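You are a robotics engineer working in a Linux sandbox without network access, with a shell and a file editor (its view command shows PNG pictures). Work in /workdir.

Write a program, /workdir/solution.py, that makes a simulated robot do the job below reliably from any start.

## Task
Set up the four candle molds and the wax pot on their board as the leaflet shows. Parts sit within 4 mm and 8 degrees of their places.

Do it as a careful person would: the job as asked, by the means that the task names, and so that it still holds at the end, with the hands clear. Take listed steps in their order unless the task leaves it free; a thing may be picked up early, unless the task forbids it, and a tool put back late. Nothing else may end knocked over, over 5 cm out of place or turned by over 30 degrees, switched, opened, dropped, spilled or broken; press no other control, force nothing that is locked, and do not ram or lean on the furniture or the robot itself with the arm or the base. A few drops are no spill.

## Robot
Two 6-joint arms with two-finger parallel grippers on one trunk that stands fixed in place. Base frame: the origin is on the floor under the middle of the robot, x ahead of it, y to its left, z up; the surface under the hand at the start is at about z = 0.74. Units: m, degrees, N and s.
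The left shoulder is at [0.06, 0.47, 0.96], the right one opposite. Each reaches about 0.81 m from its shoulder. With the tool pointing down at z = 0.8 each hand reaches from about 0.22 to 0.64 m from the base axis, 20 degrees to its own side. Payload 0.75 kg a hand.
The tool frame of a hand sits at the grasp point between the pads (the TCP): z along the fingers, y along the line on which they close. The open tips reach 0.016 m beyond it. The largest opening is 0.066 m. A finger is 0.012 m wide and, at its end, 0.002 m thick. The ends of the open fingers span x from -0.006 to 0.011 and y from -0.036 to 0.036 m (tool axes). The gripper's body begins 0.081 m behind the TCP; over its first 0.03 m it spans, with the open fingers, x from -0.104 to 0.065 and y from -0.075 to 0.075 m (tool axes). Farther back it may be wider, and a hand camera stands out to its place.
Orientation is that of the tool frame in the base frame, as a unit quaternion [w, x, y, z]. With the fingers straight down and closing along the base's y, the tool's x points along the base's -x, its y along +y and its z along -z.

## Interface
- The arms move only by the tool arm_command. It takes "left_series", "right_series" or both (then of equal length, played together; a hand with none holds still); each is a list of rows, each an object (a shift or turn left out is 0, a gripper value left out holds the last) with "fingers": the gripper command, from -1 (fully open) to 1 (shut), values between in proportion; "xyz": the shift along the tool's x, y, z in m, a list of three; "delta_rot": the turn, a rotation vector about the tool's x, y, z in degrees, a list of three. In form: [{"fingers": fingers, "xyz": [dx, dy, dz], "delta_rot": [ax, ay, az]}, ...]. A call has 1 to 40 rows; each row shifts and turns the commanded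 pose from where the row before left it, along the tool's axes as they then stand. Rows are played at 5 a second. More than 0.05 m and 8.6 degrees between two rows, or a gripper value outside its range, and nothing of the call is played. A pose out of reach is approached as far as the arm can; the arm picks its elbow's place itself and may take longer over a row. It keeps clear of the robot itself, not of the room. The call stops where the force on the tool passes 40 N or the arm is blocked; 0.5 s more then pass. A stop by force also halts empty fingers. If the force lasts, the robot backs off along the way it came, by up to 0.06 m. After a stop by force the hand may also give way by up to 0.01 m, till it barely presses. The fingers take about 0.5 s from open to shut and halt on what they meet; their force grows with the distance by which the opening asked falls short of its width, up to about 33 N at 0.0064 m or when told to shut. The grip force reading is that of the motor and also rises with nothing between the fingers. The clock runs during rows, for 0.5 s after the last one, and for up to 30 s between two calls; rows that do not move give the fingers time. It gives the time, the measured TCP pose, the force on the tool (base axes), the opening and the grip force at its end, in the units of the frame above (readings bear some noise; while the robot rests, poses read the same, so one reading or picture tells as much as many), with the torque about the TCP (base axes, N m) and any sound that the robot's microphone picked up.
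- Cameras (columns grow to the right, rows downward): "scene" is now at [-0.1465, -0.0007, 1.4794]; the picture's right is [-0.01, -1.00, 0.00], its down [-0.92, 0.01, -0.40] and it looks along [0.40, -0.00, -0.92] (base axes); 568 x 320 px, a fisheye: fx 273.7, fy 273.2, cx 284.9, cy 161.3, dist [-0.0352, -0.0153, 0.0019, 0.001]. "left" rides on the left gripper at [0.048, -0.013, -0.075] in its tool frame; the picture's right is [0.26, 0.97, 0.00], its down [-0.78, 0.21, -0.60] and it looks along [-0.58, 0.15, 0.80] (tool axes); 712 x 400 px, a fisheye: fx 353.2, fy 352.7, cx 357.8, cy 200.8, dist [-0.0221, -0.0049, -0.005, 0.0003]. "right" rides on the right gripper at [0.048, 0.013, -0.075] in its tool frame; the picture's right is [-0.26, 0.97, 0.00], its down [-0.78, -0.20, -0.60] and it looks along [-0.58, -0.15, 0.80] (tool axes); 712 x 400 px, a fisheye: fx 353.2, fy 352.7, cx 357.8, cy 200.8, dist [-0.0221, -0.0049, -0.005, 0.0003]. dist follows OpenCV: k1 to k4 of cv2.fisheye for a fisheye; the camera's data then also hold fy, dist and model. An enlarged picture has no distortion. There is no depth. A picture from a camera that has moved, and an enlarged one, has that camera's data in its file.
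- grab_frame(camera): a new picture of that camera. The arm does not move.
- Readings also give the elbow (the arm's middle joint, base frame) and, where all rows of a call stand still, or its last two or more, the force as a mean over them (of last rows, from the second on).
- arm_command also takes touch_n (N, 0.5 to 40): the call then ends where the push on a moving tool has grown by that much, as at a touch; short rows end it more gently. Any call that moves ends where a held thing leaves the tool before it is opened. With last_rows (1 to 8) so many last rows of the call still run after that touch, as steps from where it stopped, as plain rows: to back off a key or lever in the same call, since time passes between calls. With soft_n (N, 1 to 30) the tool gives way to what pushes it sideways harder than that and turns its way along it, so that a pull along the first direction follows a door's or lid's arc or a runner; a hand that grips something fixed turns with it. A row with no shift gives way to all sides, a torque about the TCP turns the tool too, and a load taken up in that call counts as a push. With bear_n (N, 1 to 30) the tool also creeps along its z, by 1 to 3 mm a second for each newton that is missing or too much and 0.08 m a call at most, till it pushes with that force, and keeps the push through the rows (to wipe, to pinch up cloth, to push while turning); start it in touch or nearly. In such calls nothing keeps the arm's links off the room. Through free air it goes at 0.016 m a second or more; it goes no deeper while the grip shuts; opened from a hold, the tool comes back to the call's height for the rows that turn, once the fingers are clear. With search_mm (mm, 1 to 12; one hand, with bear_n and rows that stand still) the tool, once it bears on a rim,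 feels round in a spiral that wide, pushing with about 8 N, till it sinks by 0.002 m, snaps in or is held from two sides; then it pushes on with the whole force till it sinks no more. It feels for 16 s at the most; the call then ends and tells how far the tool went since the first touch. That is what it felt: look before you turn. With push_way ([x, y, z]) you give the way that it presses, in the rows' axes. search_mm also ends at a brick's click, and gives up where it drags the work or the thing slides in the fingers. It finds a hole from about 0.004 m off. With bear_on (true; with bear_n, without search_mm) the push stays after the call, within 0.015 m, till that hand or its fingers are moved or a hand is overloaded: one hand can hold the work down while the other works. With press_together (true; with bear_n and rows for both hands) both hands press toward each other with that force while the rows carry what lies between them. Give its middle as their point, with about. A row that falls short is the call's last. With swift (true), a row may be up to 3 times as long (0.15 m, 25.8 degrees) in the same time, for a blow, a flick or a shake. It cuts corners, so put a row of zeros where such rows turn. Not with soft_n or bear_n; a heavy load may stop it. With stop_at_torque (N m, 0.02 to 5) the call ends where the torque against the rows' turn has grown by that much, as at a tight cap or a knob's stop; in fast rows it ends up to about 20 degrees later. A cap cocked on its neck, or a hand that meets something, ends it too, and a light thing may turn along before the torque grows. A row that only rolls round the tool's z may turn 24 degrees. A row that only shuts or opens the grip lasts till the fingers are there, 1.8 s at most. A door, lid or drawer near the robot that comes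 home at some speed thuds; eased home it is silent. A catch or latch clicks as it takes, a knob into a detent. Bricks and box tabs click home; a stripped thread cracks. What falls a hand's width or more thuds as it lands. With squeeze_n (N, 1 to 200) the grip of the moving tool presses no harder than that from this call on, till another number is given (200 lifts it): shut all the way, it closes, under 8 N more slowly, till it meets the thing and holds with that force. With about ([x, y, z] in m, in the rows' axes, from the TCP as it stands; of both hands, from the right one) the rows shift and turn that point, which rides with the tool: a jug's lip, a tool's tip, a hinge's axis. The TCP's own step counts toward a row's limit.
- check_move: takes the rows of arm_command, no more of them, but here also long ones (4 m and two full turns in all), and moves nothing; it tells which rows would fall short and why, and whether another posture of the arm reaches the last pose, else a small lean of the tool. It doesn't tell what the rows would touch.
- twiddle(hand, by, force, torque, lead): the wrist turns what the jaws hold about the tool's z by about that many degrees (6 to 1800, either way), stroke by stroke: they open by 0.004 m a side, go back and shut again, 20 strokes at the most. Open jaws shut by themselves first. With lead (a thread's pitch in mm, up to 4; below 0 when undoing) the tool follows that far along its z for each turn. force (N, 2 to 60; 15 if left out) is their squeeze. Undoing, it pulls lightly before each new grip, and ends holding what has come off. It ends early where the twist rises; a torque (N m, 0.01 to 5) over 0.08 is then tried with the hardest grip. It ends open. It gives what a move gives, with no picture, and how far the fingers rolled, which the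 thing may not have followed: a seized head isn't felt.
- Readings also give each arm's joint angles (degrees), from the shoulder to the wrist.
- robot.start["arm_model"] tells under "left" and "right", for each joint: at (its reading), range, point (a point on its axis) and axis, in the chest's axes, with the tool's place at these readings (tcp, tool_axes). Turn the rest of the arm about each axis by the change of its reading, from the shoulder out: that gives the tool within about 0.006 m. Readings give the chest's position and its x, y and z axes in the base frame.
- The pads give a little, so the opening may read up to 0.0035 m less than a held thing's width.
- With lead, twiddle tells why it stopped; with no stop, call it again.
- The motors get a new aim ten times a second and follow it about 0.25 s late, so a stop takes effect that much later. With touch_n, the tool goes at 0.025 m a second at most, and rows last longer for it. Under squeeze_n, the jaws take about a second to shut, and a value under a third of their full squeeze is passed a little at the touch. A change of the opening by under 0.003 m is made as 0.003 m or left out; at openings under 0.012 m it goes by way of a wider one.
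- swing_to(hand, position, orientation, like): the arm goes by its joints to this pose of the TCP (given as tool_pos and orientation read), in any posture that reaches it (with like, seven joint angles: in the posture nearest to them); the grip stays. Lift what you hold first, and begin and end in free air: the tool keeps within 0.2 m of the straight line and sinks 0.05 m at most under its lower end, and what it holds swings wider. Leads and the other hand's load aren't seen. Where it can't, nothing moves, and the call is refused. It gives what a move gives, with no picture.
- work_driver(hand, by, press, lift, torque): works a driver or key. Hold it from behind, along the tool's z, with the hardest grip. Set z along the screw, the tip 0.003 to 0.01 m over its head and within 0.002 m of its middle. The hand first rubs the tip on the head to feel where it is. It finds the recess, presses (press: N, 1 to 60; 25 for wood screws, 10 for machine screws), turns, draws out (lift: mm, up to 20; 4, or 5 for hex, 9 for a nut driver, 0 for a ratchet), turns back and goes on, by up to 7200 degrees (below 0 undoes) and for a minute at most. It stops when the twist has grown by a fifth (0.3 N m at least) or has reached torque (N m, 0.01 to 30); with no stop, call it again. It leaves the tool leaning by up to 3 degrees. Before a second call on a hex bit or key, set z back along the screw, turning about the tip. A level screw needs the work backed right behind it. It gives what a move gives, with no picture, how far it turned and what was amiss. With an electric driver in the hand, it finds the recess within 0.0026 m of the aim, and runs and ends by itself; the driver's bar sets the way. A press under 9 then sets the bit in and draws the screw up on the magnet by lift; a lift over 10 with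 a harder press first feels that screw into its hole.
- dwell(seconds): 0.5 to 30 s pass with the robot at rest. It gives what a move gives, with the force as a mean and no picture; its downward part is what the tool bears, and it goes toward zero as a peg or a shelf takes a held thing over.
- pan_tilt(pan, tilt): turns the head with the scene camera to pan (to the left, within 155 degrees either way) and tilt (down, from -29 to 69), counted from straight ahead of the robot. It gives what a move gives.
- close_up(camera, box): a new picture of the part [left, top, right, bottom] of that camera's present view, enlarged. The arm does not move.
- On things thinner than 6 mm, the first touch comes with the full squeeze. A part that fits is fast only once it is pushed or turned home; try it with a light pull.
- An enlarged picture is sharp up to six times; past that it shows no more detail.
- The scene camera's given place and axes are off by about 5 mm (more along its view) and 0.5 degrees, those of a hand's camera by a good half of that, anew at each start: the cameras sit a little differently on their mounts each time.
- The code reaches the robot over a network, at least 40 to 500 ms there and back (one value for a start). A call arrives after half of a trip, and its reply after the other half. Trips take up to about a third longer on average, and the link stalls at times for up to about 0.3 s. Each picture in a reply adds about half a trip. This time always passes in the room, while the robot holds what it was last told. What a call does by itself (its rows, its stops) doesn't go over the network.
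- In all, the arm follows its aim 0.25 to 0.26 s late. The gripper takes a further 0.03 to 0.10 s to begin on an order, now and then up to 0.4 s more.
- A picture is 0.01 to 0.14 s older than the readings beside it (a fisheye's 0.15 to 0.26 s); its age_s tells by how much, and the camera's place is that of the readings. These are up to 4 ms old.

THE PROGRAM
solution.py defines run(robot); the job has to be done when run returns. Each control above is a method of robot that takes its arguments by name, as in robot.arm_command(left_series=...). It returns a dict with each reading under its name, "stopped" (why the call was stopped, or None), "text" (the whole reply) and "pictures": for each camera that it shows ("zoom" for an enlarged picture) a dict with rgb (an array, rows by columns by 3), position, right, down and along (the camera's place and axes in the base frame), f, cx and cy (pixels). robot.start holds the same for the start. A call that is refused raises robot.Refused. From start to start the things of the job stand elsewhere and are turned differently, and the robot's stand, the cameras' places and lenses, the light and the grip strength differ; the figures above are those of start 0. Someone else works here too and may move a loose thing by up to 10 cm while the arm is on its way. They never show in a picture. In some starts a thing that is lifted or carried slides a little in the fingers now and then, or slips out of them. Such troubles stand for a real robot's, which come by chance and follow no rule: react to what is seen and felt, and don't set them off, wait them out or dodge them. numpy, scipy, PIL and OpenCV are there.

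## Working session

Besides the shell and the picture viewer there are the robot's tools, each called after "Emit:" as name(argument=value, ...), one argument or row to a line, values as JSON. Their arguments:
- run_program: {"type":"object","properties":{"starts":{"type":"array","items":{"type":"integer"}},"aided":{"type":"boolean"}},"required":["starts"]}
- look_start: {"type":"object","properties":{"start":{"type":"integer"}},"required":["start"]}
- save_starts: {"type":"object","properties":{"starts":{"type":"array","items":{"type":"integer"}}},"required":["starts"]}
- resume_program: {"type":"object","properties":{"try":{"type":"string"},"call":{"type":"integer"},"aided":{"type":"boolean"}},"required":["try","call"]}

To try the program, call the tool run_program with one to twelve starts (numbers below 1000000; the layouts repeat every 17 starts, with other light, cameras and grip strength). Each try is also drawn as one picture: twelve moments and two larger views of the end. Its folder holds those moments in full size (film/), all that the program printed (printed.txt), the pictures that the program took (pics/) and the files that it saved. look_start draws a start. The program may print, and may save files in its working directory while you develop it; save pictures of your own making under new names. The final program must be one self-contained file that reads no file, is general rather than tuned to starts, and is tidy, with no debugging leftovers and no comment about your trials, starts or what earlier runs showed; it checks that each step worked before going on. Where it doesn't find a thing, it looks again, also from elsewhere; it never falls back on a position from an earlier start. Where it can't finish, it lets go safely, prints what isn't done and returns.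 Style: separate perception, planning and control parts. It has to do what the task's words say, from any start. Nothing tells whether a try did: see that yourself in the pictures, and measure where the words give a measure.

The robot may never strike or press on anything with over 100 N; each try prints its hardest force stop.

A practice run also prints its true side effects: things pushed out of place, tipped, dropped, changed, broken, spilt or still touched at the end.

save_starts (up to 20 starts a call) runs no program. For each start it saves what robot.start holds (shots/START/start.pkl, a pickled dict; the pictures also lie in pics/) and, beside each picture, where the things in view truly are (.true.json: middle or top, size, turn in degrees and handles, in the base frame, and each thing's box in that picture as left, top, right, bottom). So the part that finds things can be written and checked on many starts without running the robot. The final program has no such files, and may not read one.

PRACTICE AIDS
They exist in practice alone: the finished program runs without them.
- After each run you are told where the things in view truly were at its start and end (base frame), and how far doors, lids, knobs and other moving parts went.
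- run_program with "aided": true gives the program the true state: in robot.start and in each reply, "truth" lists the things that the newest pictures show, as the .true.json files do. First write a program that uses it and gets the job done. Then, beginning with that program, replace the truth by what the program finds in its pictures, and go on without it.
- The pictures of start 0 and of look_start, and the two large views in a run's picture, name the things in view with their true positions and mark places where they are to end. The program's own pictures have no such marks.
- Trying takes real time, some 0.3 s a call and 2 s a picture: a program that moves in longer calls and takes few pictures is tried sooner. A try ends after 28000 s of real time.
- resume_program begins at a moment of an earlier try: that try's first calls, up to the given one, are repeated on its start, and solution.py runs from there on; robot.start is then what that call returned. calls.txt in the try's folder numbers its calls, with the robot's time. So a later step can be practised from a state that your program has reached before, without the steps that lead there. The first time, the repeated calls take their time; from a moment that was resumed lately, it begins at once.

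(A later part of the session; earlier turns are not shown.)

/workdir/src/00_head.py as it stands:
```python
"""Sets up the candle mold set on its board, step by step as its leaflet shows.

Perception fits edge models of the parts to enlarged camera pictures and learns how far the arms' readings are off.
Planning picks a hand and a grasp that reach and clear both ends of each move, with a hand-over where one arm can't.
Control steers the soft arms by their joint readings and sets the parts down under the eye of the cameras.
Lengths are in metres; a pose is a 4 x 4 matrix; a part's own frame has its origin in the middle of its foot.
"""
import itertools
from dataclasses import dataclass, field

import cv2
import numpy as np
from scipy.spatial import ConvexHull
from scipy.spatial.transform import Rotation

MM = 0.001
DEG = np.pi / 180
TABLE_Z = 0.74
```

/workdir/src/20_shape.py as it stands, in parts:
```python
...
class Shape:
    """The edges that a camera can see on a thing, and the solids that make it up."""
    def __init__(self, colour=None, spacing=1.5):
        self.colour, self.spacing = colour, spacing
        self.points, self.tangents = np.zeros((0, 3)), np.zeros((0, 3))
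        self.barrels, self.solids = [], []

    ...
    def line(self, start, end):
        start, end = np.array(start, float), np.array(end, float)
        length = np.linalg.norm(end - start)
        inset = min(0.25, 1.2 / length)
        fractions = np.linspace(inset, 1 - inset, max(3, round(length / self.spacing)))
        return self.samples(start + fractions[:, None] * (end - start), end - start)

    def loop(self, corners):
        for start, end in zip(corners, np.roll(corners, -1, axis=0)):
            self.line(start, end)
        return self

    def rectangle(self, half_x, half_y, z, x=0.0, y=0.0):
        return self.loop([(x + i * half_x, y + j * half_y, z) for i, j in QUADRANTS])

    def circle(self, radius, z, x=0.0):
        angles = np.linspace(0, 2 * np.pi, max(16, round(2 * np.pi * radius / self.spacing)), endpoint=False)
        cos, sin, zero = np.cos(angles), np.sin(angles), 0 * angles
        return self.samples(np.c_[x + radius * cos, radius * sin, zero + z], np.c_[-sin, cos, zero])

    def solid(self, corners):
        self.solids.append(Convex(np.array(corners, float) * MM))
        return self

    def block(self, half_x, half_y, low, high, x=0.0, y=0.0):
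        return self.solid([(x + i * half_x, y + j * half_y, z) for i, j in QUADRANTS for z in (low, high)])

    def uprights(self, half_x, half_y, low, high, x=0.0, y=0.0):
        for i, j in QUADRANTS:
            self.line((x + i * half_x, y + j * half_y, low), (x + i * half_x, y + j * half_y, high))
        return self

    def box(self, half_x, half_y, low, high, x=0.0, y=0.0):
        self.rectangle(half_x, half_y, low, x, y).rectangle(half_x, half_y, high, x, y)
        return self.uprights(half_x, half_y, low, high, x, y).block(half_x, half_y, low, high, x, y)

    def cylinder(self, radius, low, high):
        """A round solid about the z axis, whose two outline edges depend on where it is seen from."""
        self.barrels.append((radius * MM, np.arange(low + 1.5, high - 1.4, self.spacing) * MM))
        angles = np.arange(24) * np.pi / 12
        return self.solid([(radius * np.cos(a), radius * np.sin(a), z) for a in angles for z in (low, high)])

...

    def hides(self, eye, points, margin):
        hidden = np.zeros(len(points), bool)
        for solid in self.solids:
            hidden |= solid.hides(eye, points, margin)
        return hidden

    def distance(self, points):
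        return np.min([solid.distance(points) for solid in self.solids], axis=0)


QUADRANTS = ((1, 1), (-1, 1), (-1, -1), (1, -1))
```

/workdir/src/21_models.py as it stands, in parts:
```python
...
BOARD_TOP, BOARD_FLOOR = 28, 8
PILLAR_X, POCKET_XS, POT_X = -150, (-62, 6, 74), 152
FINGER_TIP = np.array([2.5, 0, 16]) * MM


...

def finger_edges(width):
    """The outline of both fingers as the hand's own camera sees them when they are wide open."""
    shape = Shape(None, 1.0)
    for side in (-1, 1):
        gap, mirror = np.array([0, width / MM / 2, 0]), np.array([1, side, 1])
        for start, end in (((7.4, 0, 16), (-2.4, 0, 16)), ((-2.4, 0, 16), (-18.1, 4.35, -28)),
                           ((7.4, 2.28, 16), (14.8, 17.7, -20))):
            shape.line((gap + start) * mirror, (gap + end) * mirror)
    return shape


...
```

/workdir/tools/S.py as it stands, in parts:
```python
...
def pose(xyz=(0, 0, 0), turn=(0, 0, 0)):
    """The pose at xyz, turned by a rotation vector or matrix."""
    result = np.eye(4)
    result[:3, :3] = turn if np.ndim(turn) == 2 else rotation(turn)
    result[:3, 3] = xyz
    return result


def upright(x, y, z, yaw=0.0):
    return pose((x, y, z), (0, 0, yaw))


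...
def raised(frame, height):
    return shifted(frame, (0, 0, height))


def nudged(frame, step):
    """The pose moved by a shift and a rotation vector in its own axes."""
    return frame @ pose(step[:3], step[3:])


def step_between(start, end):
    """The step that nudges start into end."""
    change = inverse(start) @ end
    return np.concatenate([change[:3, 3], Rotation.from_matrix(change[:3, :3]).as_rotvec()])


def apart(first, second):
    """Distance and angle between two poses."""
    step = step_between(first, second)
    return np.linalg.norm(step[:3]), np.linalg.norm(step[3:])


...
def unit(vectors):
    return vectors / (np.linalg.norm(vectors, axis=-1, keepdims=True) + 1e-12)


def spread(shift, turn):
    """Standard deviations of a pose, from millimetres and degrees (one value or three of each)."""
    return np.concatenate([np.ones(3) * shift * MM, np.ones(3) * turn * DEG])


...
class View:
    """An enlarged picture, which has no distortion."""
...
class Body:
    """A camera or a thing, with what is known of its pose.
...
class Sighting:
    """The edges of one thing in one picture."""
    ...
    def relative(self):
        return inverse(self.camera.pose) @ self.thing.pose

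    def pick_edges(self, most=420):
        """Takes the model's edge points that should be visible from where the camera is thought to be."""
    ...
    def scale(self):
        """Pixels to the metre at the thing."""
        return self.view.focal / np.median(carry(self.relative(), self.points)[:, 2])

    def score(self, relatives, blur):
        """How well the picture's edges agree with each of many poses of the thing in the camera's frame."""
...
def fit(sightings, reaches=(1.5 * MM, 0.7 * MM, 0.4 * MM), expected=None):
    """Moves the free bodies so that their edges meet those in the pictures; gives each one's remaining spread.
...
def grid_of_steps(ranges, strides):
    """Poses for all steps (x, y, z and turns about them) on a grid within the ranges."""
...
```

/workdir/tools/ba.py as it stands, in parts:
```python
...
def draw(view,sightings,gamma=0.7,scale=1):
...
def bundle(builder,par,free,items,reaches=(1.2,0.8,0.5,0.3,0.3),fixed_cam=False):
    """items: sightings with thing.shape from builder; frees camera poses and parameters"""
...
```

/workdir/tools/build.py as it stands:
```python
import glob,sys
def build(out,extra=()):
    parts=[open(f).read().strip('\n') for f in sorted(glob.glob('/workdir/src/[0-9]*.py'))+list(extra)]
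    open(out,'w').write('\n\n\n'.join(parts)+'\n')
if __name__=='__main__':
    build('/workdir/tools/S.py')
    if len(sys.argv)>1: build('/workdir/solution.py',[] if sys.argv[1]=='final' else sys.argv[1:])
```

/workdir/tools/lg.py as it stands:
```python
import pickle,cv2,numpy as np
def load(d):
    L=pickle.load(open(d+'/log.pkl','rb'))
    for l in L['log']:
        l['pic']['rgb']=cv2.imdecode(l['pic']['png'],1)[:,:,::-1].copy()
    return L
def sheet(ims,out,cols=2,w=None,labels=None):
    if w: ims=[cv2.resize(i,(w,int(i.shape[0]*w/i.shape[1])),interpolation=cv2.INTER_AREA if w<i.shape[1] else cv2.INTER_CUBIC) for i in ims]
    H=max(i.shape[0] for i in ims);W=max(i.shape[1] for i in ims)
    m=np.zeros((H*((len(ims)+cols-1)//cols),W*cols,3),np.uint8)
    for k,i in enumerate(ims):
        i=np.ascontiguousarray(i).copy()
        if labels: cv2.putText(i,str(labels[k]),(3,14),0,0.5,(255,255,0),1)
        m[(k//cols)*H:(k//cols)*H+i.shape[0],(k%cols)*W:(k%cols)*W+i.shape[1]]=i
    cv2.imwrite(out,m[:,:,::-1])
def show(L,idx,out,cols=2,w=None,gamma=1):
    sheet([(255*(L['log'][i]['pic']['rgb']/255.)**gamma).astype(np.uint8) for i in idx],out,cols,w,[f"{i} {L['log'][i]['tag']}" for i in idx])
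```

```bash
cd /workdir/tools; cat t15.py; cat t10.py; cat exp7.py
```

```text
from ba import *
import pickle,sys
L=load('../runs/006_start1')
def rack(p):
    s=Shape('wood',2.0);e=[p['a'],-63-p['g'],-63+p['g'],-21-p['g'],-21+p['g'],21-p['g'],21+p['g'],63-p['g'],63+p['g'],p['b']]
    for lo,hi in zip(e[::2],e[1::2]):
        s.rectangle(p['w'],(hi-lo)/2,p['H'],0,(hi+lo)/2).block(p['w'],(hi-lo)/2,0,p['H']-0.5,0,(hi+lo)/2)
    s.rectangle(p['w'],(p['b']-p['a'])/2,p['z'],0,(p['a']+p['b'])/2)
    return s
def block(p):
    return Shape('wood',1.5).box(p['w'],p['l'],0,p['H']).circle(p['r'],p['H'])
def panel(w): return Shape(None,1.5).box(w/2,2,0,100)
cams=pickle.load(open('cams006b.pkl','rb'))
corr={h:np.mean([step_between(View(L['log'][i]['pic']).read_pose,raised(c,0.002)) for i,c in cams.items() if L['log'][i]['cam']==h],0) for h in('left','right')}
ims=[]
R=upright(0.479,0.3218,0.74,-16*DEG)
allp=Shape(None,1.5)
for y,w in((-63,49),(-21,59),(21,49),(63,59)):
    allp.rectangle(w/2,2,104,0,y).uprights(w/2,2,25,104,0,y).block(w/2,2,4,104,0,y)
par=dict(a=-98,b=78,g=2.5,w=36,H=22,z=0)
items=[]
for i in (20,21,22):
    v=View(L['log'][i]['pic']);cam=Body(nudged(v.read_pose,corr['left']),spread=spread(5,1.0));th=Body(R,allp);s=Sighting(v,cam,th)
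    for rng,st,bl in ((spread((24,24,8),(0,0,4)),spread((2,2,4),2),2),(spread((2,2,4),(0,0,2)),spread((.7,.7,2),1),0.8)):
        G=grid_of_steps(rng,st);C=cam.pose@G
        cam.pose=C[s.score(np.linalg.inv(C)@th.pose,bl*MM*s.scale()).argmax()];s.pick_edges()
    fit([s]);print(s.support());cam.spread=spread(0.1,0.03)
    items.append((s,Sighting(v,cam,Body(R,rack(par)),[th])))
par=bundle(rack,par,list(par),[b for a,b in items],reaches=(6,5,4,3,2,1.2,0.8,0.5,0.3))
for a,b in items: ims.append(draw(a.view,[a,b]))
lp=Shape(None,1.2).cylinder(2,25,99).cylinder(7,99,113).circle(7,113).circle(5,115).circle(7,99)
par=dict(w=22,l=22,H=26,r=2.5);items=[]
for i in(23,24):
    v=View(L['log'][i]['pic']);cam=Body(nudged(v.read_pose,corr['left']),spread=spread(5,0.5));th=Body(upright(0.349,0.328,0.744),lp);s=Sighting(v,cam,th)
    for rng,st,bl in ((spread((24,24,8),(0,0,0)),spread((2,2,4),2),2),(spread((2,2,4),(0,0,0)),spread((.7,.7,2),1),0.8)):
        G=grid_of_steps(rng,st);C=cam.pose@G
        cam.pose=C[s.score(np.linalg.inv(C)@th.pose,bl*MM*s.scale()).argmax()];s.pick_edges()
    fit([s]);print(s.support());cam.spread=spread(0.3,0.1)
    items.append((s,Sighting(v,cam,Body(upright(0.349,0.328,0.74,-116*DEG),block(par)),[th])))
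par=bundle(block,par,list(par),[b for a,b in items],reaches=(6,5,4,3,2,1.2,0.8,0.5,0.3))
for a,b in items: ims.append(draw(a.view,[a,b]))
sheet(ims,'../view/a.png',3,520)
from ba import *
import pickle,sys
def grav(c,q):
    T,P,A=c.links(q);g=np.array([0,0,-9.81])
    ms=[(1,0.8,P[1]+0.75*(P[2]-P[1])),(2,0.32,P[2]+0.5*(P[3]-P[2])),(3,0.41,P[3]+0.5*(P[4]-P[3])),(4,0.12,P[4]+0.4*(P[5]-P[4])),(5,0.6,T[:3,3]-0.115*T[:3,2]-0.005*T[:3,0])]
    return np.array([sum(A[i]@np.cross(p-P[i],m*g) for k,m,p in ms if k>=i) for i in range(6)])
def feats(c,q,dirn,use):
    T,J=c.jacobian(q);R=T[:3,:3];p=T[:3,3]-[0.45,0,0.77];F={};tau=grav(c,q)
    F['base']=(np.block([[np.eye(3),np.cross(np.eye(3),p).T],[np.zeros((3,3)),np.eye(3)]]),spread((2,2,1),(0.05,0.05,0.5)))
    F['off']=(J,np.ones(6)*2*DEG)
    F['tool']=(np.block([[R,0*R],[0*R,R]]),spread(0.7,0.3))
    F['comp']=(J*tau,np.array([1,0.3,0.3,1,1,1])*DEG)
    F['sgn']=(J*np.tanh(tau/0.05),np.ones(6)*0.3*DEG)
    F['dir']=(J*dirn,np.ones(6)*0.3*DEG)
    F['scale']=(J*(q-np.array([45,30,70,0,75,0])*DEG),np.ones(6)*0.02)
    _,P,A=c.links(q)
    F['len']=(np.vstack([np.array([unit(P[2]-P[1]),unit(P[4]-P[2])]).T,np.zeros((3,2))]),np.ones(2)*0.002)
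    return np.hstack([F[k][0] for k in use]),np.concatenate([F[k][1] for k in use]),[(k,len(F[k][1])) for k in use]
if __name__=='__main__':
 for run in sys.argv[1:]:
  D=pickle.load(open(f'cal_{run}.pkl','rb'))
  for h in('left','right'):
    c=Chain(D['start'],h);O=[o for o in D['out'] if o['h']==h and o['support']>0.8]
    M=Rotation.from_matrix([(inverse(tool_pose(o['r'],h))@o['read'])[:3,:3] for o in O]).mean().as_matrix()
    M=pose(np.mean([(inverse(tool_pose(o['r'],h))@o['read'])[:3,3] for o in O],0),M)
    E=[];Q=[];DR=[]
    for o in O:
        q=np.array(o['r'][h+'_joint angles'])[c.moving]*DEG
        A=o['read']@inverse(M);B=o['cam']@inverse(D['mount'][h])
        E.append(np.r_[B[:3,3]-A[:3,3],Rotation.from_matrix(B[:3,:3]@A[:3,:3].T).as_rotvec()]);Q.append(q)
        dirn=np.zeros(6)
        for k in range(o['move']-1,-1,-1):
            dq=q-np.array(D['moves'][k]['r'][h+'_joint angles'])[c.moving]*DEG
            dirn=np.where((dirn==0)&(np.abs(dq)>0.25*DEG),np.sign(dq),dirn)
            if dirn.all(): break
        DR.append(dirn)
    W=1/spread(0.4,0.1)
    for use in (['base','off','tool'],['base','off','tool','comp'],['base','off','tool','comp','sgn'],['base','off','tool','comp','dir'],['base','off','tool','comp','scale'],['base','off','tool','comp','len'],['base','off','tool','comp','sgn','dir','scale','len']):
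        F=np.array([feats(c,q,d,use)[0] for q,d in zip(Q,DR)]);_,pr,nm=feats(c,Q[0],DR[0],use)
        A=(F*W[:,None]).reshape(-1,F.shape[2]);y=(np.array(E)*W).ravel()
        th=np.linalg.solve(A.T@A+np.diag(pr**-2.),A.T@y);res=np.array(E)-F@th
        print(run,h,use[3:],(res.std(0)*[1e3,1e3,1e3,57,57,57]).round(2))
    k=0
    for n,m in nm: print('   ',n,(th[k:k+m]*(57.3 if n in('off','comp','sgn','dir') else np.array([1e3,1e3,1e3,57,57,57])[:m] if n!='scale' else 100)).round(2));k+=m
def run(robot):
    x=X(robot)
    try: body(x)
    finally: x.save()
def body(x):
    for h,s in(('left',1),('right',-1)):
        x.go(h,raised(x.aim[h],0.06));x.go(h,shifted(DOWN,(0.30,0.56*s,1.03)))
    x.r=x.robot.pan_tilt(pan=0,tilt=50)
    x.shot('scene',None,'raw')
    p=x.log[-1]['pic'];C=camera_pose(p)
    def pix(P):
        v=carry(inverse(C),P);r=np.hypot(v[:,0],v[:,1]);t=np.arctan2(r,v[:,2])
        t=t*(1+sum(k*t**(2*i+2) for i,k in enumerate(p['dist'])))
        return v[:,:2]/r[:,None]*t[:,None]*[p['f'],p['fy']]+[p['cx'],p['cy']]
    for lo,hi in((0.16,0.66),(-0.28,0.32),(-0.64,-0.14)):
        u=pix(np.array([(a,b,c) for a in(0.24,0.78) for b in(lo,hi) for c in(0.74,0.8)]))
        m=(u.max(0)+u.min(0))/2;w=(u.max(0)-u.min(0)).max()/2
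        x.shot('scene',[int(m[0]-w),int(m[1]-w),int(m[0]-w)+int(2*w),int(m[1]-w)+int(2*w)],'zoom')
    x.shot('scene',[194,0,374,180],'leaflet')
    for h in('left','right'): x.shot(h,[157,0,557,400],'fingers')
```

View /workdir/start0/pics/000_scene.png

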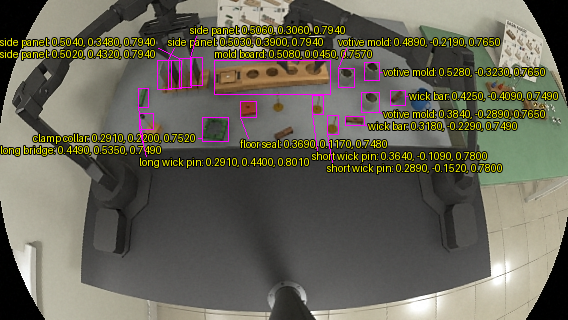

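```bash
cd /workdir/tools; cat ba.py exp2.py; python3 -c "
from lg import *
L=load('../runs/013_start17')
show(L,[1,2,3,4],'../view/a.png',2)
for l in L['log']: print(l['tag'],l['box'],l['pic']['rgb'].shape,l['pic']['f'])
"
```

```text
from S import *
import S
from lg import *
np.set_printoptions(precision=3,suppress=True,linewidth=200)
def draw(view,sightings,gamma=0.7,scale=1):
    im=(255*(view.rgb/255).clip(0,1)**gamma).astype(np.uint8)
    if scale!=1: im=cv2.resize(im,None,fx=scale,fy=scale,interpolation=cv2.INTER_CUBIC)
    for s in sightings:
        s.pick_edges(most=2000)
        if len(s.points)==0: continue
        s.measure(4)
        ok=((np.abs(s.offsets)<max(1.2,0.3*MM*s.scale()))&(s.weights>0)).any(axis=1)
        for p,o in zip(s.pixels,ok):
            cv2.circle(im,tuple((((p+0.5)*scale-0.5)*16).astype(int)),20,(0,255,255) if o else (255,0,255),-1,cv2.LINE_AA,4)
    return im
def old_board_shape(p):
    s=Shape('wood',2.5)
    s.rectangle(200,50,34).rectangle(200,50,p['base']).block(200,50,0,34)
    s.spacing=1.5
    px=p['px']
    s.rectangle(p['gx'],p['gy'],34,px).rectangle(p['isl'],p['isl'],34,px)
    for g in (-1,1): s.rectangle(p['mw'],p['ml'],34+p['mz'],px+g*p['mx'])
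    for k in range(3): s.circle(p['r'],34,p['x0']+k*p['dx'])
    s.circle(p['R'],34,p['X'])
    return s
def coarse_cam(s,pivot):
    for rng,st,bl in ((spread(0,7),spread(1,0.8),0.9),(spread(6,(0,0,1.0)),spread(2,1.0),0.5),(spread((2,2,4),(0.6,0.6,0.6)),spread((1,1,2),0.6),0.25)):
        G=grid_of_steps(rng,st)
        cams=s.camera.pose@pivot@G@inverse(pivot)
        sc=s.score(np.linalg.inv(cams)@s.thing.pose,bl*DEG*s.view.focal)
        s.camera.pose=cams[sc.argmax()]; s.pick_edges(); pivot=np.eye(4)
    return sc.max()
def bundle(builder,par,free,items,reaches=(1.2,0.8,0.5,0.3,0.3),fixed_cam=False):
    """items: sightings with thing.shape from builder; frees camera poses and parameters"""
    par=dict(par)
    for reach in reaches:
        shape=builder(par)
        for s in items: s.thing.shape=shape
        alt=[]
        for k in free:
            q=dict(par);q[k]+=1e-4;alt.append(builder(q))
        n=len(free);H=np.eye(n)*0.05;g=np.zeros(n)
        for s in items:
            fit([s],reaches=(reach*MM,))
            s.pick_edges(most=3000)
            if len(s.points)<10: continue
            px=max(1.5,reach*MM*s.scale()); s.measure(int(1.5*px)+2)
            gap,tr=s.misfit(max(1,0.5*px)); w=np.sqrt(tr)
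            Jc,Jt=s.slopes(); eye=inverse(s.relative())[:3,3]
            from scipy.spatial import cKDTree
            Jp=[]
            for a in alt:
                P,_=a.edges(eye); d,i=cKDTree(P).query(s.points)
                dp=np.where(d[:,None]<2e-6,(P[i]-s.points)/1e-4,0)
                Jp.append((Jt[:,:3]*dp).sum(1))
            Jp=np.array(Jp).T*w[:,None];Jc=Jc*w[:,None];r=gap*w
            A=Jc.T@Jc+np.diag(s.camera.spread**-2.0);B=Jc.T@Jp
            H+=Jp.T@Jp-B.T@np.linalg.solve(A,B); g+=Jp.T@r-B.T@np.linalg.solve(A,Jc.T@r)
        d=np.linalg.solve(H,g)
        for k,v in zip(free,d): par[k]+=v
    print({k:round(float(v),2) for k,v in par.items()}); print('sd',dict(zip(free,np.sqrt(np.diag(np.linalg.inv(H))).round(2).tolist())))
    shape=builder(par)
    for s in items: s.thing.shape=shape; fit([s],reaches=(0.3*MM,))
    return par
import pickle
class X:
    def __init__(s,robot):
        s.robot=robot; s.r=robot.start; s.log=[]; s.moves=[]
        s.start=dict(robot.start)
        s.ch={h:Chain(robot.start,h) for h in('left','right')}
        s.aim={h:tool_pose(s.r,h) for h in s.ch}
    def play(s,h,path,fingers=None,**kw):
        rows=[]
        for T in path:
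            d=step_between(s.aim[h],T); s.aim[h]=T
            rows.append({'xyz':d[:3].tolist(),'delta_rot':(d[3:]/DEG).tolist()})
        if fingers is not None: rows[0]['fingers']=fingers
        for i in range(0,len(rows),40):
            s.r=s.robot.arm_command(**{h+'_series':rows[i:i+40]},**kw)
        s.moves.append(dict(h=h,path=np.array(path),r={k:v for k,v in s.r.items() if k not in('pictures','truth')}))
        if s.r['stopped'] or 'short' in s.r['text']: print(s.r['stopped'],s.r['text'][:300])
    def jpath(s,h,T):
        c=s.ch[h];a=c.solve(s.aim[h]);b=c.solve(T)
        for n in range(1,100):
            P=[c.forward(a+(b-a)*k/n) for k in range(1,n)]+[T]
            if all(d<0.04 and t<8*DEG for d,t in (apart(p,q) for p,q in zip([s.aim[h]]+P,P))): return P
    def go(s,h,T): s.play(h,s.jpath(h,T))
    def shot(s,cam,box=None,tag=''):
        r=s.robot.grab_frame(camera=cam) if box is None else s.robot.close_up(camera=cam,box=[int(b) for b in box])
        p=dict(r['pictures'][cam if box is None else 'zoom'])
        p['png']=cv2.imencode('.png',p.pop('rgb')[:,:,::-1])[1]
        s.log.append(dict(cam=cam,box=box,tag=tag,pic=p,move=len(s.moves)-1,r={k:v for k,v in s.r.items() if k!='pictures'}))
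    def save(s): pickle.dump(dict(start=s.start,log=s.log,moves=s.moves),open('log.pkl','wb'))
DOWN=pose(turn=np.diag([-1.,1,-1]))
raw None (320, 568, 3) 273.7
zoom [97, 89, 247, 239] (568, 568, 3) 765.0
zoom [179, 65, 377, 263] (568, 568, 3) 698.8
zoom [316, 89, 467, 240] (568, 568, 3) 780.4
leaflet [194, 0, 374, 180] (568, 568, 3) 708.1
fingers [157, 0, 557, 400] (712, 712, 3) 472.4
fingers [157, 0, 557, 400] (712, 712, 3) 472.4
```

View /workdir/view/a.png

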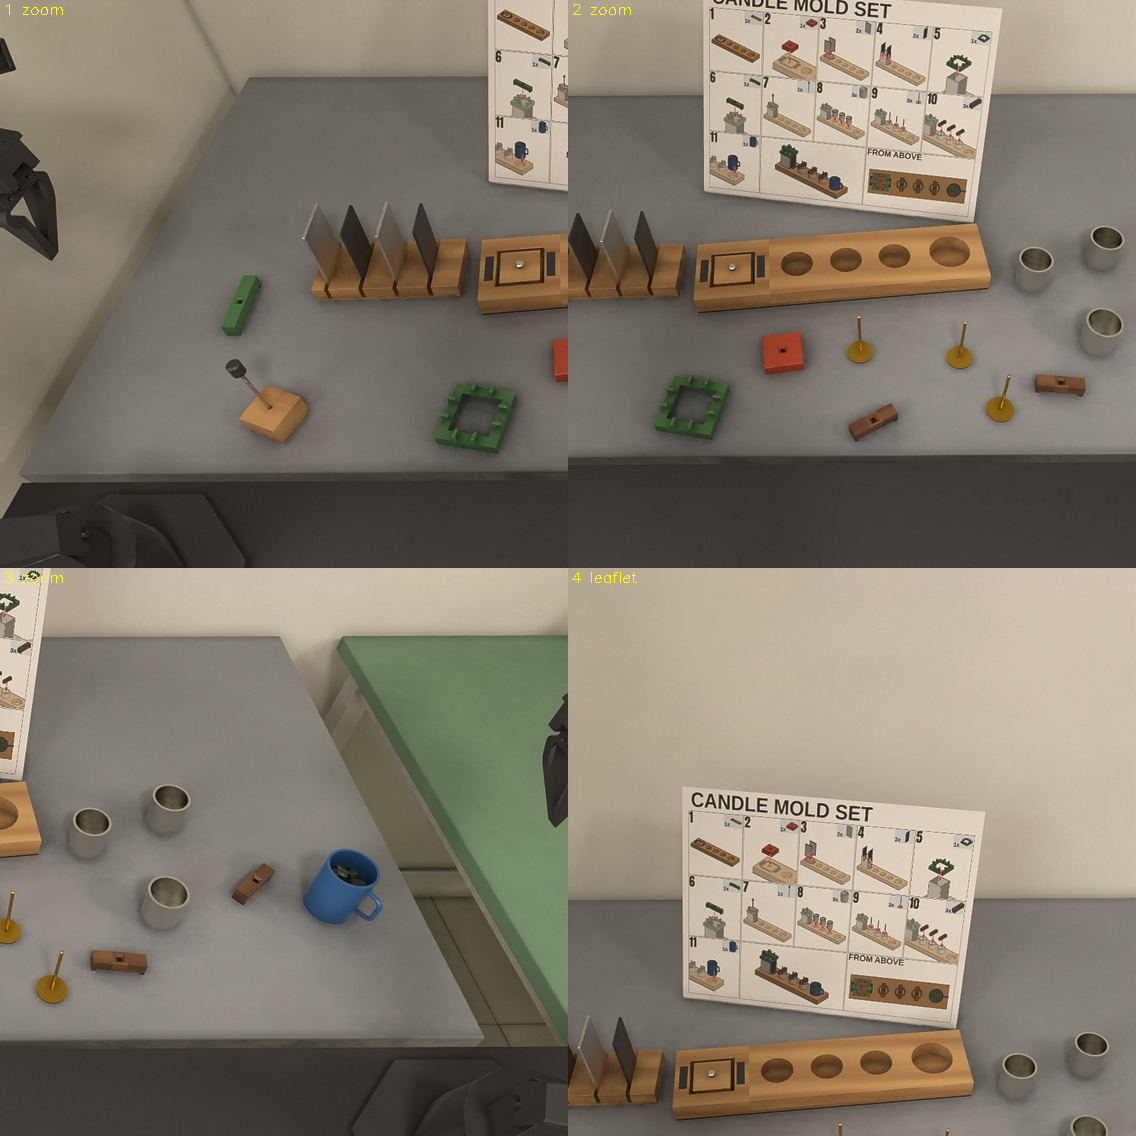

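```bash
cd /workdir/tools; python3 -c "
from lg import *
ims=[];lb=[]
for s in (20,21,22,23,24,25,26,28,29):
    L=load('../runs/013_start%d'%s)
    ims.append(L['log'][2]['pic']['rgb']);lb.append(s)
sheet(ims,'../view/a.png',3,480,lb)
"
```

```text
(no output)
```

View /workdir/view/a.png

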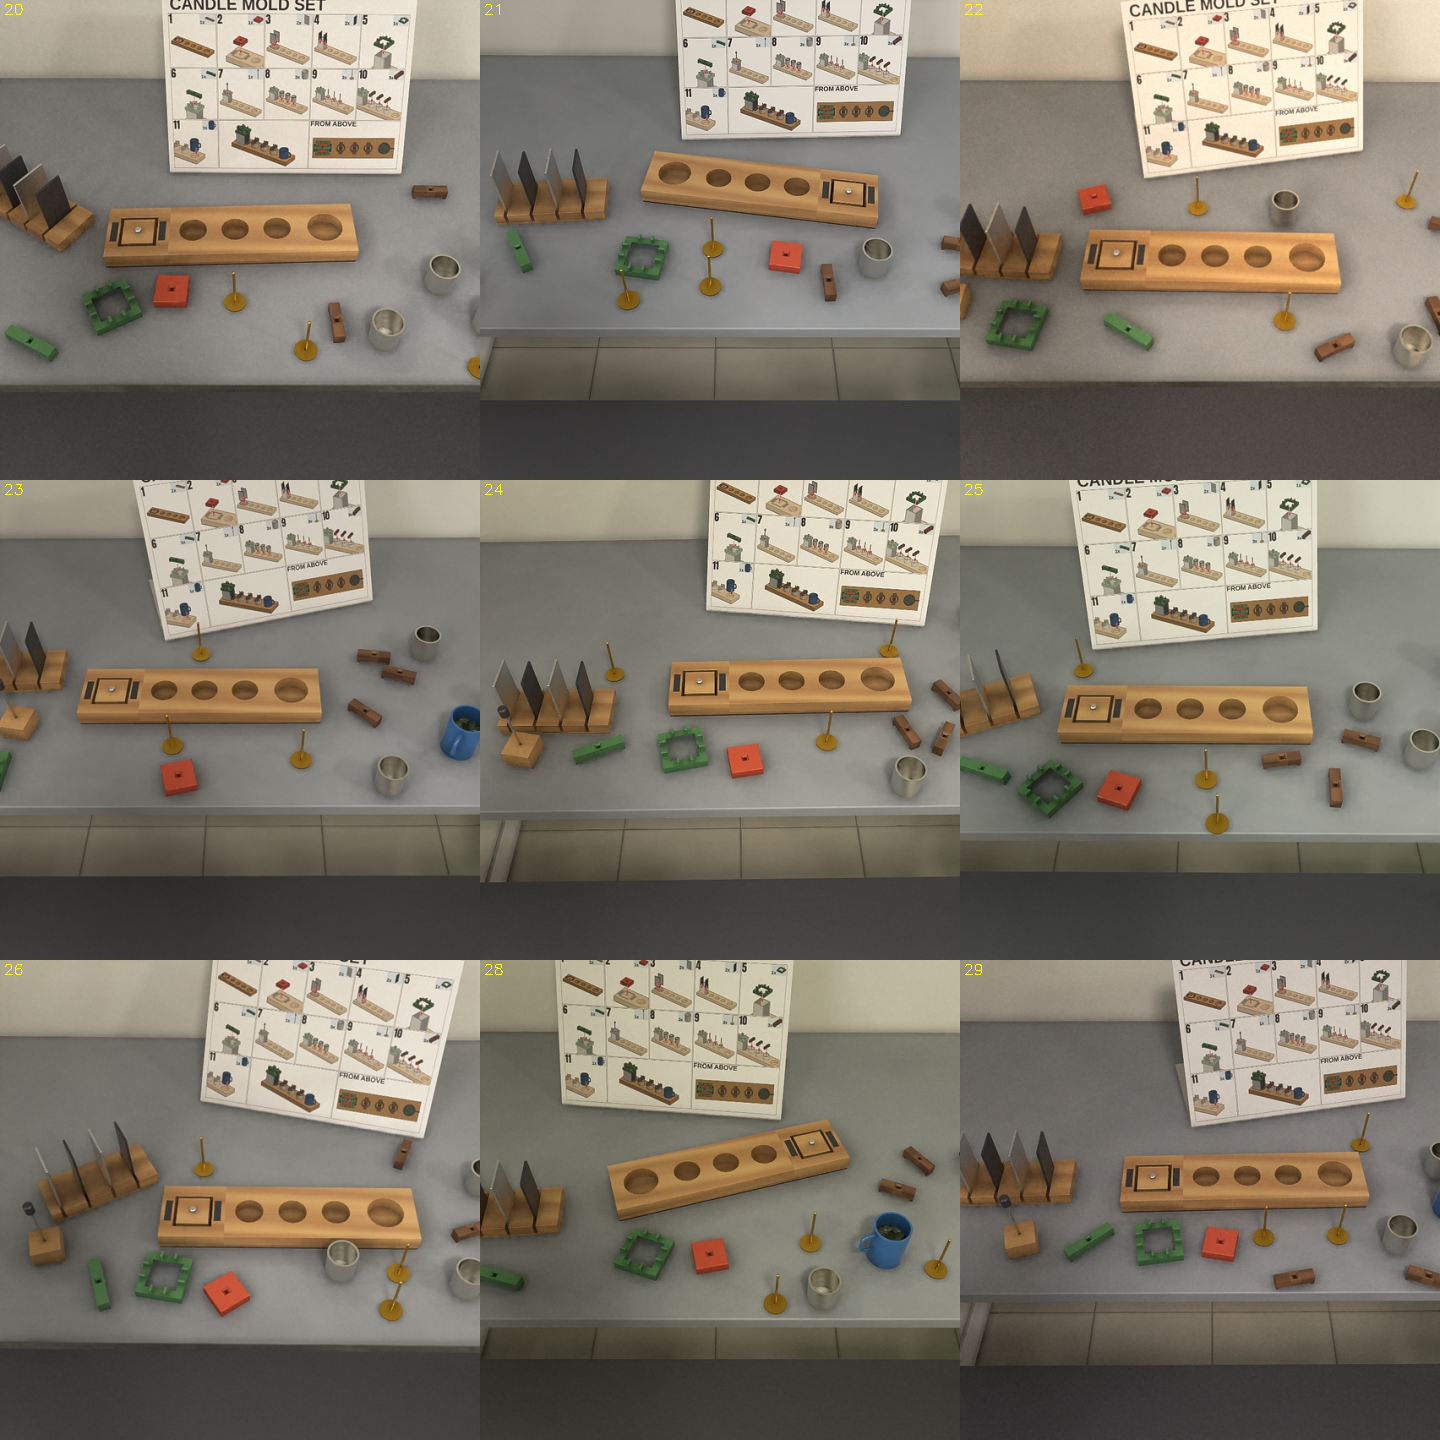

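```bash
cd /workdir/tools; python3 -c "
from lg import *
L=load('../runs/006_start1')
print([(i,l['tag']) for i,l in enumerate(L['log'])])
show(L,[39,40,41,16,17,38],'../view/a.png',3,470,0.7)
"
```

```text
[(0, 'pillar'), (1, 'pillar'), (2, 'pillar'), (3, 'pillar'), (4, 'pillar'), (5, 'pillar'), (6, 'pillar'), (7, 'pillar'), (8, 'pillar'), (9, 'pillar'), (10, 'pillar'), (11, 'pillar'), (12, 'board'), (13, 'board'), (14, 'board'), (15, 'collar'), (16, 'collar'), (17, 'collar'), (18, 'seal'), (19, 'seal'), (20, 'rack'), (21, 'rack'), (22, 'rack'), (23, 'longpin'), (24, 'longpin'), (25, 'bridge'), (26, 'bridge'), (27, 'board'), (28, 'board'), (29, 'board'), (30, 'pockets'), (31, 'pockets'), (32, 'pin'), (33, 'pin'), (34, 'bar'), (35, 'bar'), (36, 'bar'), (37, 'mold'), (38, 'mold'), (39, 'pot'), (40, 'pot'), (41, 'pot'), (42, 'scene'), (43, 'scene'), (44, 'scene')]
```

View /workdir/view/a.png

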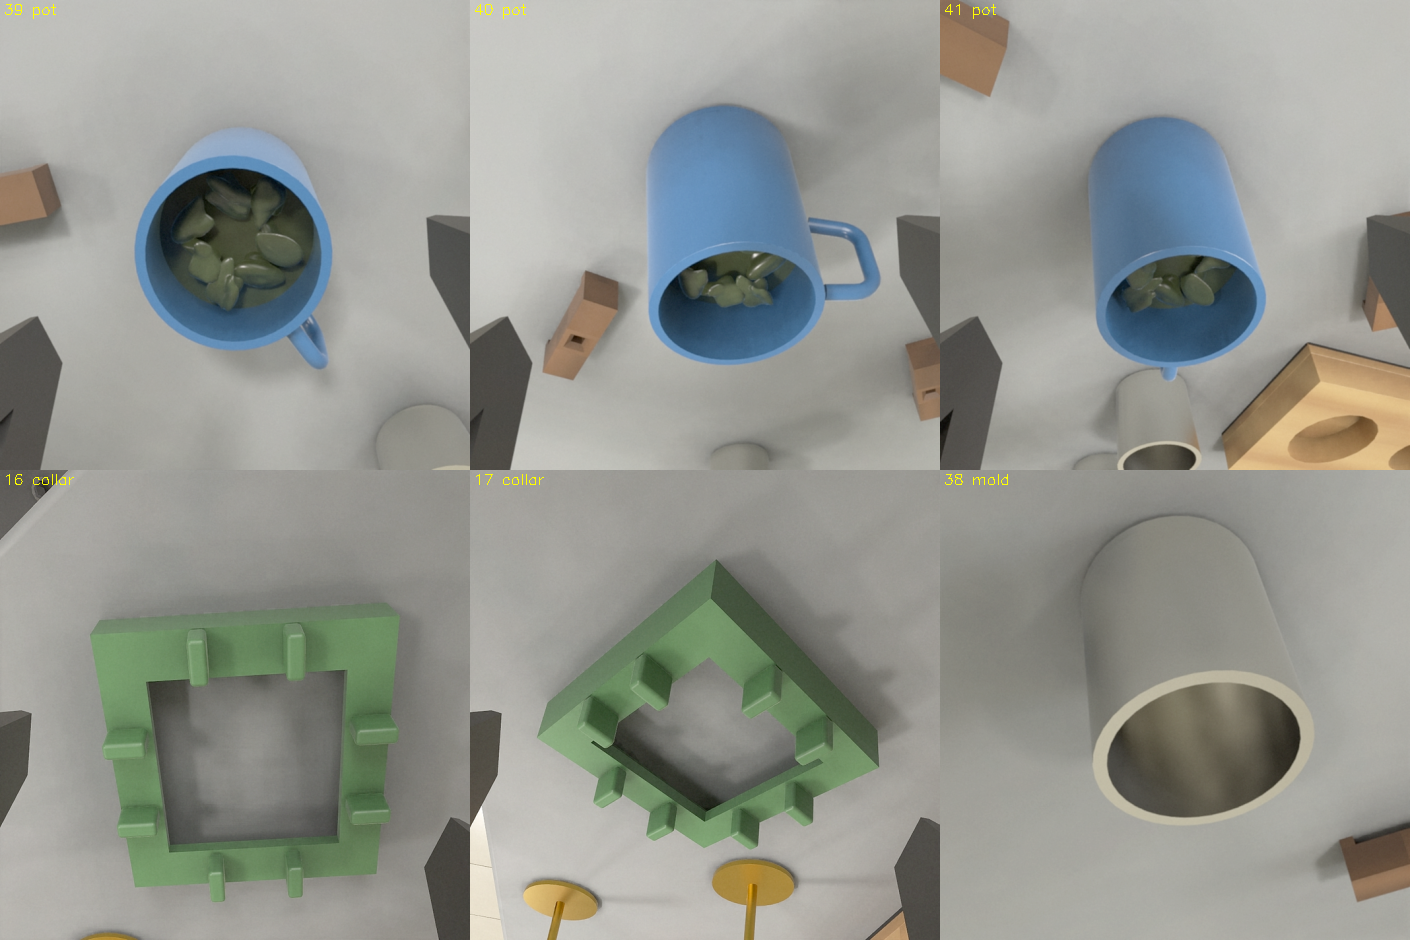

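```bash
cd /workdir; python3 - <<'E'
import re
s=open('src/20_shape.py').read()
a=s.index('    def cylinder(self'); b=s.index('    def hides(self')
s=s[:a]+'''    def rod(self, start, end, radius, end_radius=None):
        """A round solid, whose two outline edges depend on where it is seen from."""
        start, end, end_radius = np.array(start, float), np.array(end, float), end_radius or radius
        length, axis = np.linalg.norm(end - start), unit(end - start)
        flare = (end_radius - radius) / length
        self.rounds += [(*(start + way * axis) * MM, *axis, (radius + way * flare) * MM, flare)
                        for way in np.arange(1.5, length - 1.4, self.spacing)]
        across = np.linalg.svd(axis[None])[2][1:]
        angles = np.linspace(0, 2 * np.pi, 24 if radius > 5 else 8, endpoint=False)
        ring = np.c_[np.cos(angles), np.sin(angles)] @ across
        return self.solid(np.vstack([start + radius * ring, end + end_radius * ring]))

    def cylinder(self, radius, low, high, top_radius=None):
        self.circle(radius, low).circle(top_radius or radius, high)
        return self.rod((0, 0, low), (0, 0, high), radius, top_radius)

    def edges(self, eye):
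        """Points and tangents of the edges that the thing doesn't hide itself from an eye in its frame."""
        centres, axes, radii, flares = np.split(np.reshape(self.rounds, (-1, 8)), (3, 6, 7), axis=1)
        along = ((eye - centres) * axes).sum(axis=1, keepdims=True)
        out = eye - centres - along * axes
        cos = np.clip((radii + flares * along) / (np.linalg.norm(out, axis=1, keepdims=True) + 1e-9), -1, 1)
        points, tangents, sideways = [self.points], [self.tangents], np.abs(cos[:, 0]) < 0.95
        for side in (-1, 1):
            radial = cos * unit(out) + side * np.sqrt(1 - cos ** 2) * np.cross(axes, unit(out))
            points.append((centres + radii * radial)[sideways])
            tangents.append(unit(axes + flares * radial)[sideways])
        points, tangents = np.vstack(points), np.vstack(tangents)
        seen = ~self.hides(eye, points, -0.15 * MM)
        return points[seen], tangents[seen]

'''+s[b:]
s=s.replace("self.barrels, self.solids = [], []","self.rounds, self.solids = [], []")
s=s.replace('''        return np.min([solid.distance(points) for solid in self.solids], axis=0)
''','''        return np.min([solid.distance(points) for solid in self.solids], axis=0)

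    @cached_property
    def corners(self):
        return np.vstack([solid.corners for solid in self.solids])

    @cached_property
    def size(self):
        return np.ptp(self.corners, axis=0)

    @cached_property
    def middle(self):
        return (self.corners.min(axis=0) + self.corners.max(axis=0)) / 2

    @cached_property
    def skin(self):
        """Points all over the surface, some millimetres apart."""
        stride = np.clip(self.size.max() / 20, 3 * MM, 10 * MM)
        points = [self.corners, self.points]
        for face in np.vstack([solid.faces for solid in self.solids]):
            count = int(np.linalg.norm(face - np.roll(face, 1, axis=0), axis=1).max() / stride) + 1
            i, j = np.tril_indices(count + 1)
            points.append(np.c_[count - i, i - j, j] @ face / count)
        points = np.vstack(points)
        return points[np.unique((points / stride).round(), axis=0, return_index=True)[1]]
''')
open('src/20_shape.py','w').write(s)
s=open('src/00_head.py').read()
s=s.replace("from dataclasses import dataclass, field\n","from dataclasses import dataclass, field\nfrom functools import cached_property\n")
open('src/00_head.py','w').write(s)
s=open('src/21_models.py').read()
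a=s.index('def finger_edges')
s=s[:a]+'''def rack_shape():
    shape, ends = Shape("wood", 2.0), [-99] + [y + side * 2.5 for y in RACK_SLOTS for side in (-1, 1)] + [81]
    for low, high in zip(ends[::2], ends[1::2]):
        shape.rectangle(37.5, (high - low) / 2, 23, 0, (high + low) / 2)
    return shape.rectangle(37.5, 90, 0, 0, -9).uprights(37.5, 90, 0, 23, 0, -9).block(37.5, 90, 0, 22.5, 0, -9)


def leaflet_shape(half=180, height=245, back=65):
    sheet = [(0, -half, 0), (0, half, 0), (back, half, height), (back, -half, height)]
    return Shape(None, 6).loop(sheet).solid(sheet + [(x + 4, y, z) for x, y, z in sheet])


def with_funnel(shape, top):
    return shape.rectangle(5.3, 5.3, top).rectangle(2.5, 2.5, top - 2.8)


def seal_shape():
    return with_funnel(Shape("red", 1.2).box(24.6, 24.6, 0, 15).rectangle(23.6, 23.6, 16), 16)


def collar_shape():
    shape = Shape("green", 1.5).rectangle(34.5, 34.5, 0).rectangle(34.5, 34.5, 14).uprights(34.5, 34.5, 0, 14)
    shape.rectangle(23.5, 23.5, 14)
    for side in (-1, 1):
        shape.block(34.5, 5.5, 0, 14, 0, side * 29).block(5.5, 34.5, 0, 14, side * 29, 0)
    for i, j in QUADRANTS:
        for half_x, half_y, x, y in ((5, 2, i * 29.5, j * 10.5), (2, 5, j * 10.5, i * 29.5)):
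            shape.rectangle(half_x, half_y, 23.3, x, y).uprights(half_x, half_y, 14, 23.3, x, y)
            shape.block(half_x, half_y, 14, 23.3, x, y)
    return shape


def beam_shape(colour, half):
    """The bridge or a wick bar: a beam on two low feet, with a hole for the pin."""
    shape = Shape(colour, 1.2).rectangle(half, 8, 18).uprights(half, 8, 0, 18).block(half, 8, 4, 18)
    for side in (-1, 1):
        shape.line((5 - half, side * 8, 4), (half - 5, side * 8, 4))
        shape.rectangle(2.5, 8, 0, side * (half - 2.5)).block(2.5, 8, 0, 5, side * (half - 2.5))
    return with_funnel(shape, 18)


def long_pin_shape():
    return Shape(None, 1.2).rod((0, 0, 0), (0, 0, 99), 2).cylinder(7, 99, 113).circle(5, 115)


def short_pin_shape():
    return Shape("brass", 1.2).cylinder(17, 0, 2).rod((0, 0, 2), (0, 0, 79), 2).circle(2, 79)


def pot_shape():
    shape, bends = Shape("blue", 1.5).cylinder(27.3, 0, 70).circle(24.3, 70), ((27, 0, 62), (43, 0, 58), (43, 0, 38), (27, 0, 34))
    for start, end in zip(bends, bends[1:]):
        shape.rod(start, end, 2.5)
    return shape


'''+s[a:]
s=s.replace("PILLAR_X, POCKET_XS, POT_X = -150, (-62, 6, 74), 152\n","PILLAR_X, POCKET_XS, POT_X = -150, (-62, 6, 74), 152\nRACK_SLOTS = (-63, -21, 21, 63)\n")
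open('src/21_models.py','w').write(s)
E
cd tools; python3 build.py; cat > t16.py <<'E'
from ba import *
import pickle,sys
L=load('../runs/006_start1')
def pot(p):
    shape=Shape("blue",1.5).cylinder(p['R'],p['z0'],p['H']).circle(p['i'],p['H'])
    b=((27,0,p['a']),(p['x1'],0,p['b']),(p['x2'],0,p['c']),(27,0,p['d']))
    for s,e in zip(b,b[1:]): shape.rod(s,e,p['r'])
    return shape
cams=pickle.load(open('cams006b.pkl','rb'))
corr={h:np.mean([step_between(View(L['log'][i]['pic']).read_pose,raised(c,0.002)) for i,c in cams.items() if L['log'][i]['cam']==h],0) for h in('left','right')}
par=dict(R=27.3,H=70,i=24.3,a=60,b=58,c=32,d=28,x1=43,x2=43,r=2.5,z0=0)
best=None
for yaw in range(0,360,10):
    th=Body(upright(0.385,-0.355,0.74,yaw*DEG),pot(par))
    if yaw==0:
        items=[]
        for i in (39,40,41):
            v=View(L['log'][i]['pic']);cam=Body(nudged(v.read_pose,corr['right']),spread=spread(5,0.5));s=Sighting(v,cam,th)
            for rng,st,bl in ((spread((24,24,8),(0,0,0)),spread((2,2,4),2),2),(spread((2,2,4),(0,0,0)),spread((.7,.7,2),1),0.8)):
                G=grid_of_steps(rng,st);C=cam.pose@G
                cam.pose=C[s.score(np.linalg.inv(C)@th.pose,bl*MM*s.scale()).argmax()];s.pick_edges()
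            fit([s]);items.append(s)
    sc=0
    for s in items: s.thing=th;s.pick_edges();sc+=s.score(s.relative()[None],2*MM*s.scale())[0]
    if best is None or sc>best[0]: best=sc,th,yaw
print(best[2]);th=best[1]
for s in items: s.thing=th
th.spread=spread(0.01,(0.01,0.01,10));fit(items,(3*MM,2*MM));th.spread=None
bundle(pot,par,'H i a b c d x1 x2 r'.split(),items,reaches=(4,3,3,2,2,1.2,0.8,0.5,0.3,0.3))
sheet([draw(s.view,[s]) for s in items],'../view/a.png',3,480)
E
python3 t16.py
```

```text
20
{'R': 27.3, 'H': 68.62, 'i': 24.3, 'a': 59.88, 'b': 59.31, 'c': 27.5, 'd': 29.18, 'x1': 41.62, 'x2': 42.01, 'r': 2.59, 'z0': 0.0}
sd {'H': 0.18, 'i': 0.02, 'a': 0.36, 'b': 0.44, 'c': 0.63, 'd': 0.99, 'x1': 0.28, 'x2': 0.34, 'r': 0.04}
```

View /workdir/view/a.png

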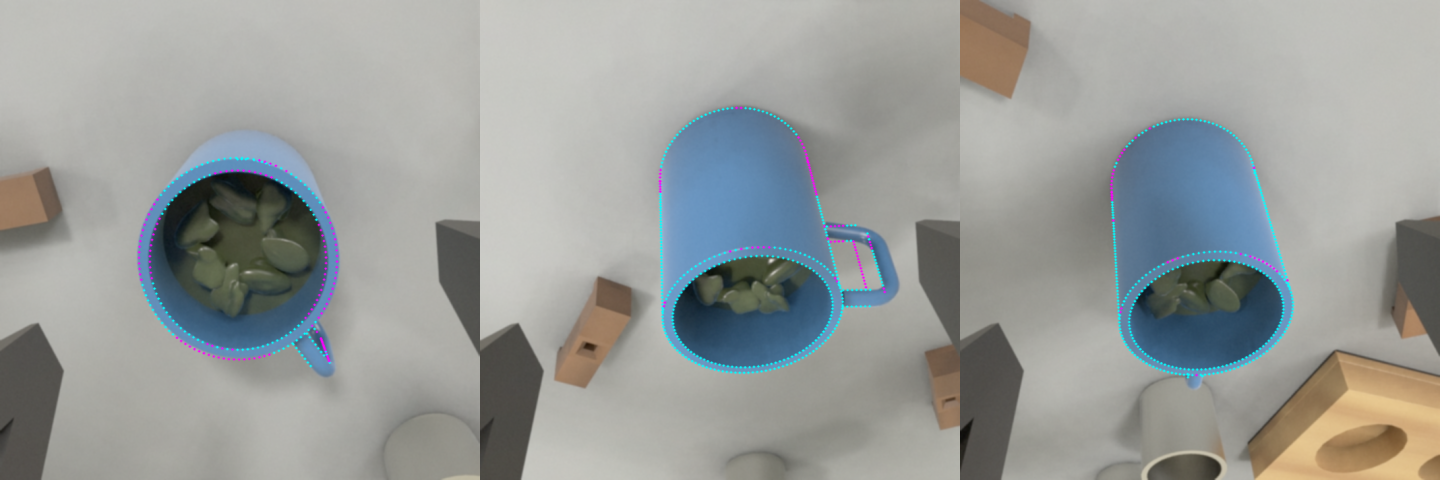

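```bash
cd /workdir; python3 - <<'E'
import json,glob
seen={}
for f in sorted(glob.glob('shots/*/pics/*.true.json')):
    d=json.load(open(f))
    L=d if isinstance(d,list) else d.get('things',d)
    for t in L:
        if t['name'] not in seen or 'pot' in t['name']: seen[t['name']]=1;print(f,t)
E
cd tools; sed -i 's/a=60,b=58,c=32,d=28,x1=43,x2=43,r=2.5/a=60,b=59,c=28,d=28,x1=47,x2=47,r=2.6/; s/for i in (39,40,41)/for i in (40,41)/; s/reaches=(4,3,3,2,2,1.2/reaches=(2,2,2,1.2/' t16.py; python3 t16.py
```

```text
shots/0/pics/000_left.true.json {'name': 'mold board', 'centre': [0.508, 0.045, 0.757], 'size': [0.4, 0.1, 0.034], 'yaw': -84.0, 'tilt': 0, 'foot_top_z': [0.74, 0.774], 'box': [45, 65, 324, 192]}
shots/0/pics/000_left.true.json {'name': 'floor seal', 'centre': [0.369, 0.117, 0.748], 'size': [0.049, 0.049, 0.016], 'yaw': -171.0, 'tilt': 0, 'foot_top_z': [0.74, 0.756], 'box': [190, 1, 252, 56]}
shots/0/pics/000_left.true.json {'name': 'side panel', 'centre': [0.502, 0.432, 0.794], 'size': [0.059, 0.004, 0.1], 'yaw': 2.0, 'tilt': 0, 'foot_top_z': [0.744, 0.844]}
shots/0/pics/000_left.true.json {'name': 'clamp collar', 'centre': [0.291, 0.22, 0.752], 'size': [0.069, 0.069, 0.024], 'yaw': -100.0, 'tilt': 0, 'foot_top_z': [0.74, 0.764], 'box': [280, -75, 376, 12]}
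shots/0/pics/000_left.true.json {'name': 'long bridge', 'centre': [0.449, 0.535, 0.749], 'size': [0.08, 0.016, 0.018], 'yaw': -179.0, 'tilt': 0, 'foot_top_z': [0.74, 0.758], 'box': [529, 130, 572, 194]}
shots/0/pics/000_left.true.json {'name': 'long wick pin', 'centre': [0.291, 0.44, 0.801], 'size': [0.014, 0.014, 0.115], 'yaw': -110.0, 'tilt': 1, 'foot_top_z': [0.744, 0.859], 'box': [537, 20, 594, 50]}
shots/0/pics/000_left.true.json {'name': 'votive mold', 'centre': [0.384, -0.289, 0.765], 'size': [0.046, 0.046, 0.05], 'yaw': 55.0, 'tilt': 0, 'foot_top_z': [0.74, 0.79], 'box': [-9, 21, 32, 76]}
shots/0/pics/000_left.true.json {'name': 'short wick pin', 'centre': [0.364, -0.109, 0.78], 'size': [0.034, 0.034, 0.08], 'yaw': -2.0, 'tilt': 0, 'foot_top_z': [0.74, 0.82], 'box': [36, 8, 94, 56]}
shots/0/pics/000_left.true.json {'name': 'wick bar', 'centre': [0.318, -0.229, 0.749], 'size': [0.058, 0.016, 0.018], 'yaw': -96.0, 'tilt': 0, 'foot_top_z': [0.74, 0.758], 'box': [9, -22, 57, 31]}
20
{'R': 27.3, 'H': 68.61, 'i': 24.31, 'a': 60.13, 'b': 59.15, 'c': 30.07, 'd': 25.87, 'x1': 47.6, 'x2': 47.58, 'r': 2.59, 'z0': 0.0}
sd {'H': 0.18, 'i': 0.03, 'a': 0.34, 'b': 0.49, 'c': 0.56, 'd': 0.4, 'x1': 0.28, 'x2': 0.28, 'r': 0.03}
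```

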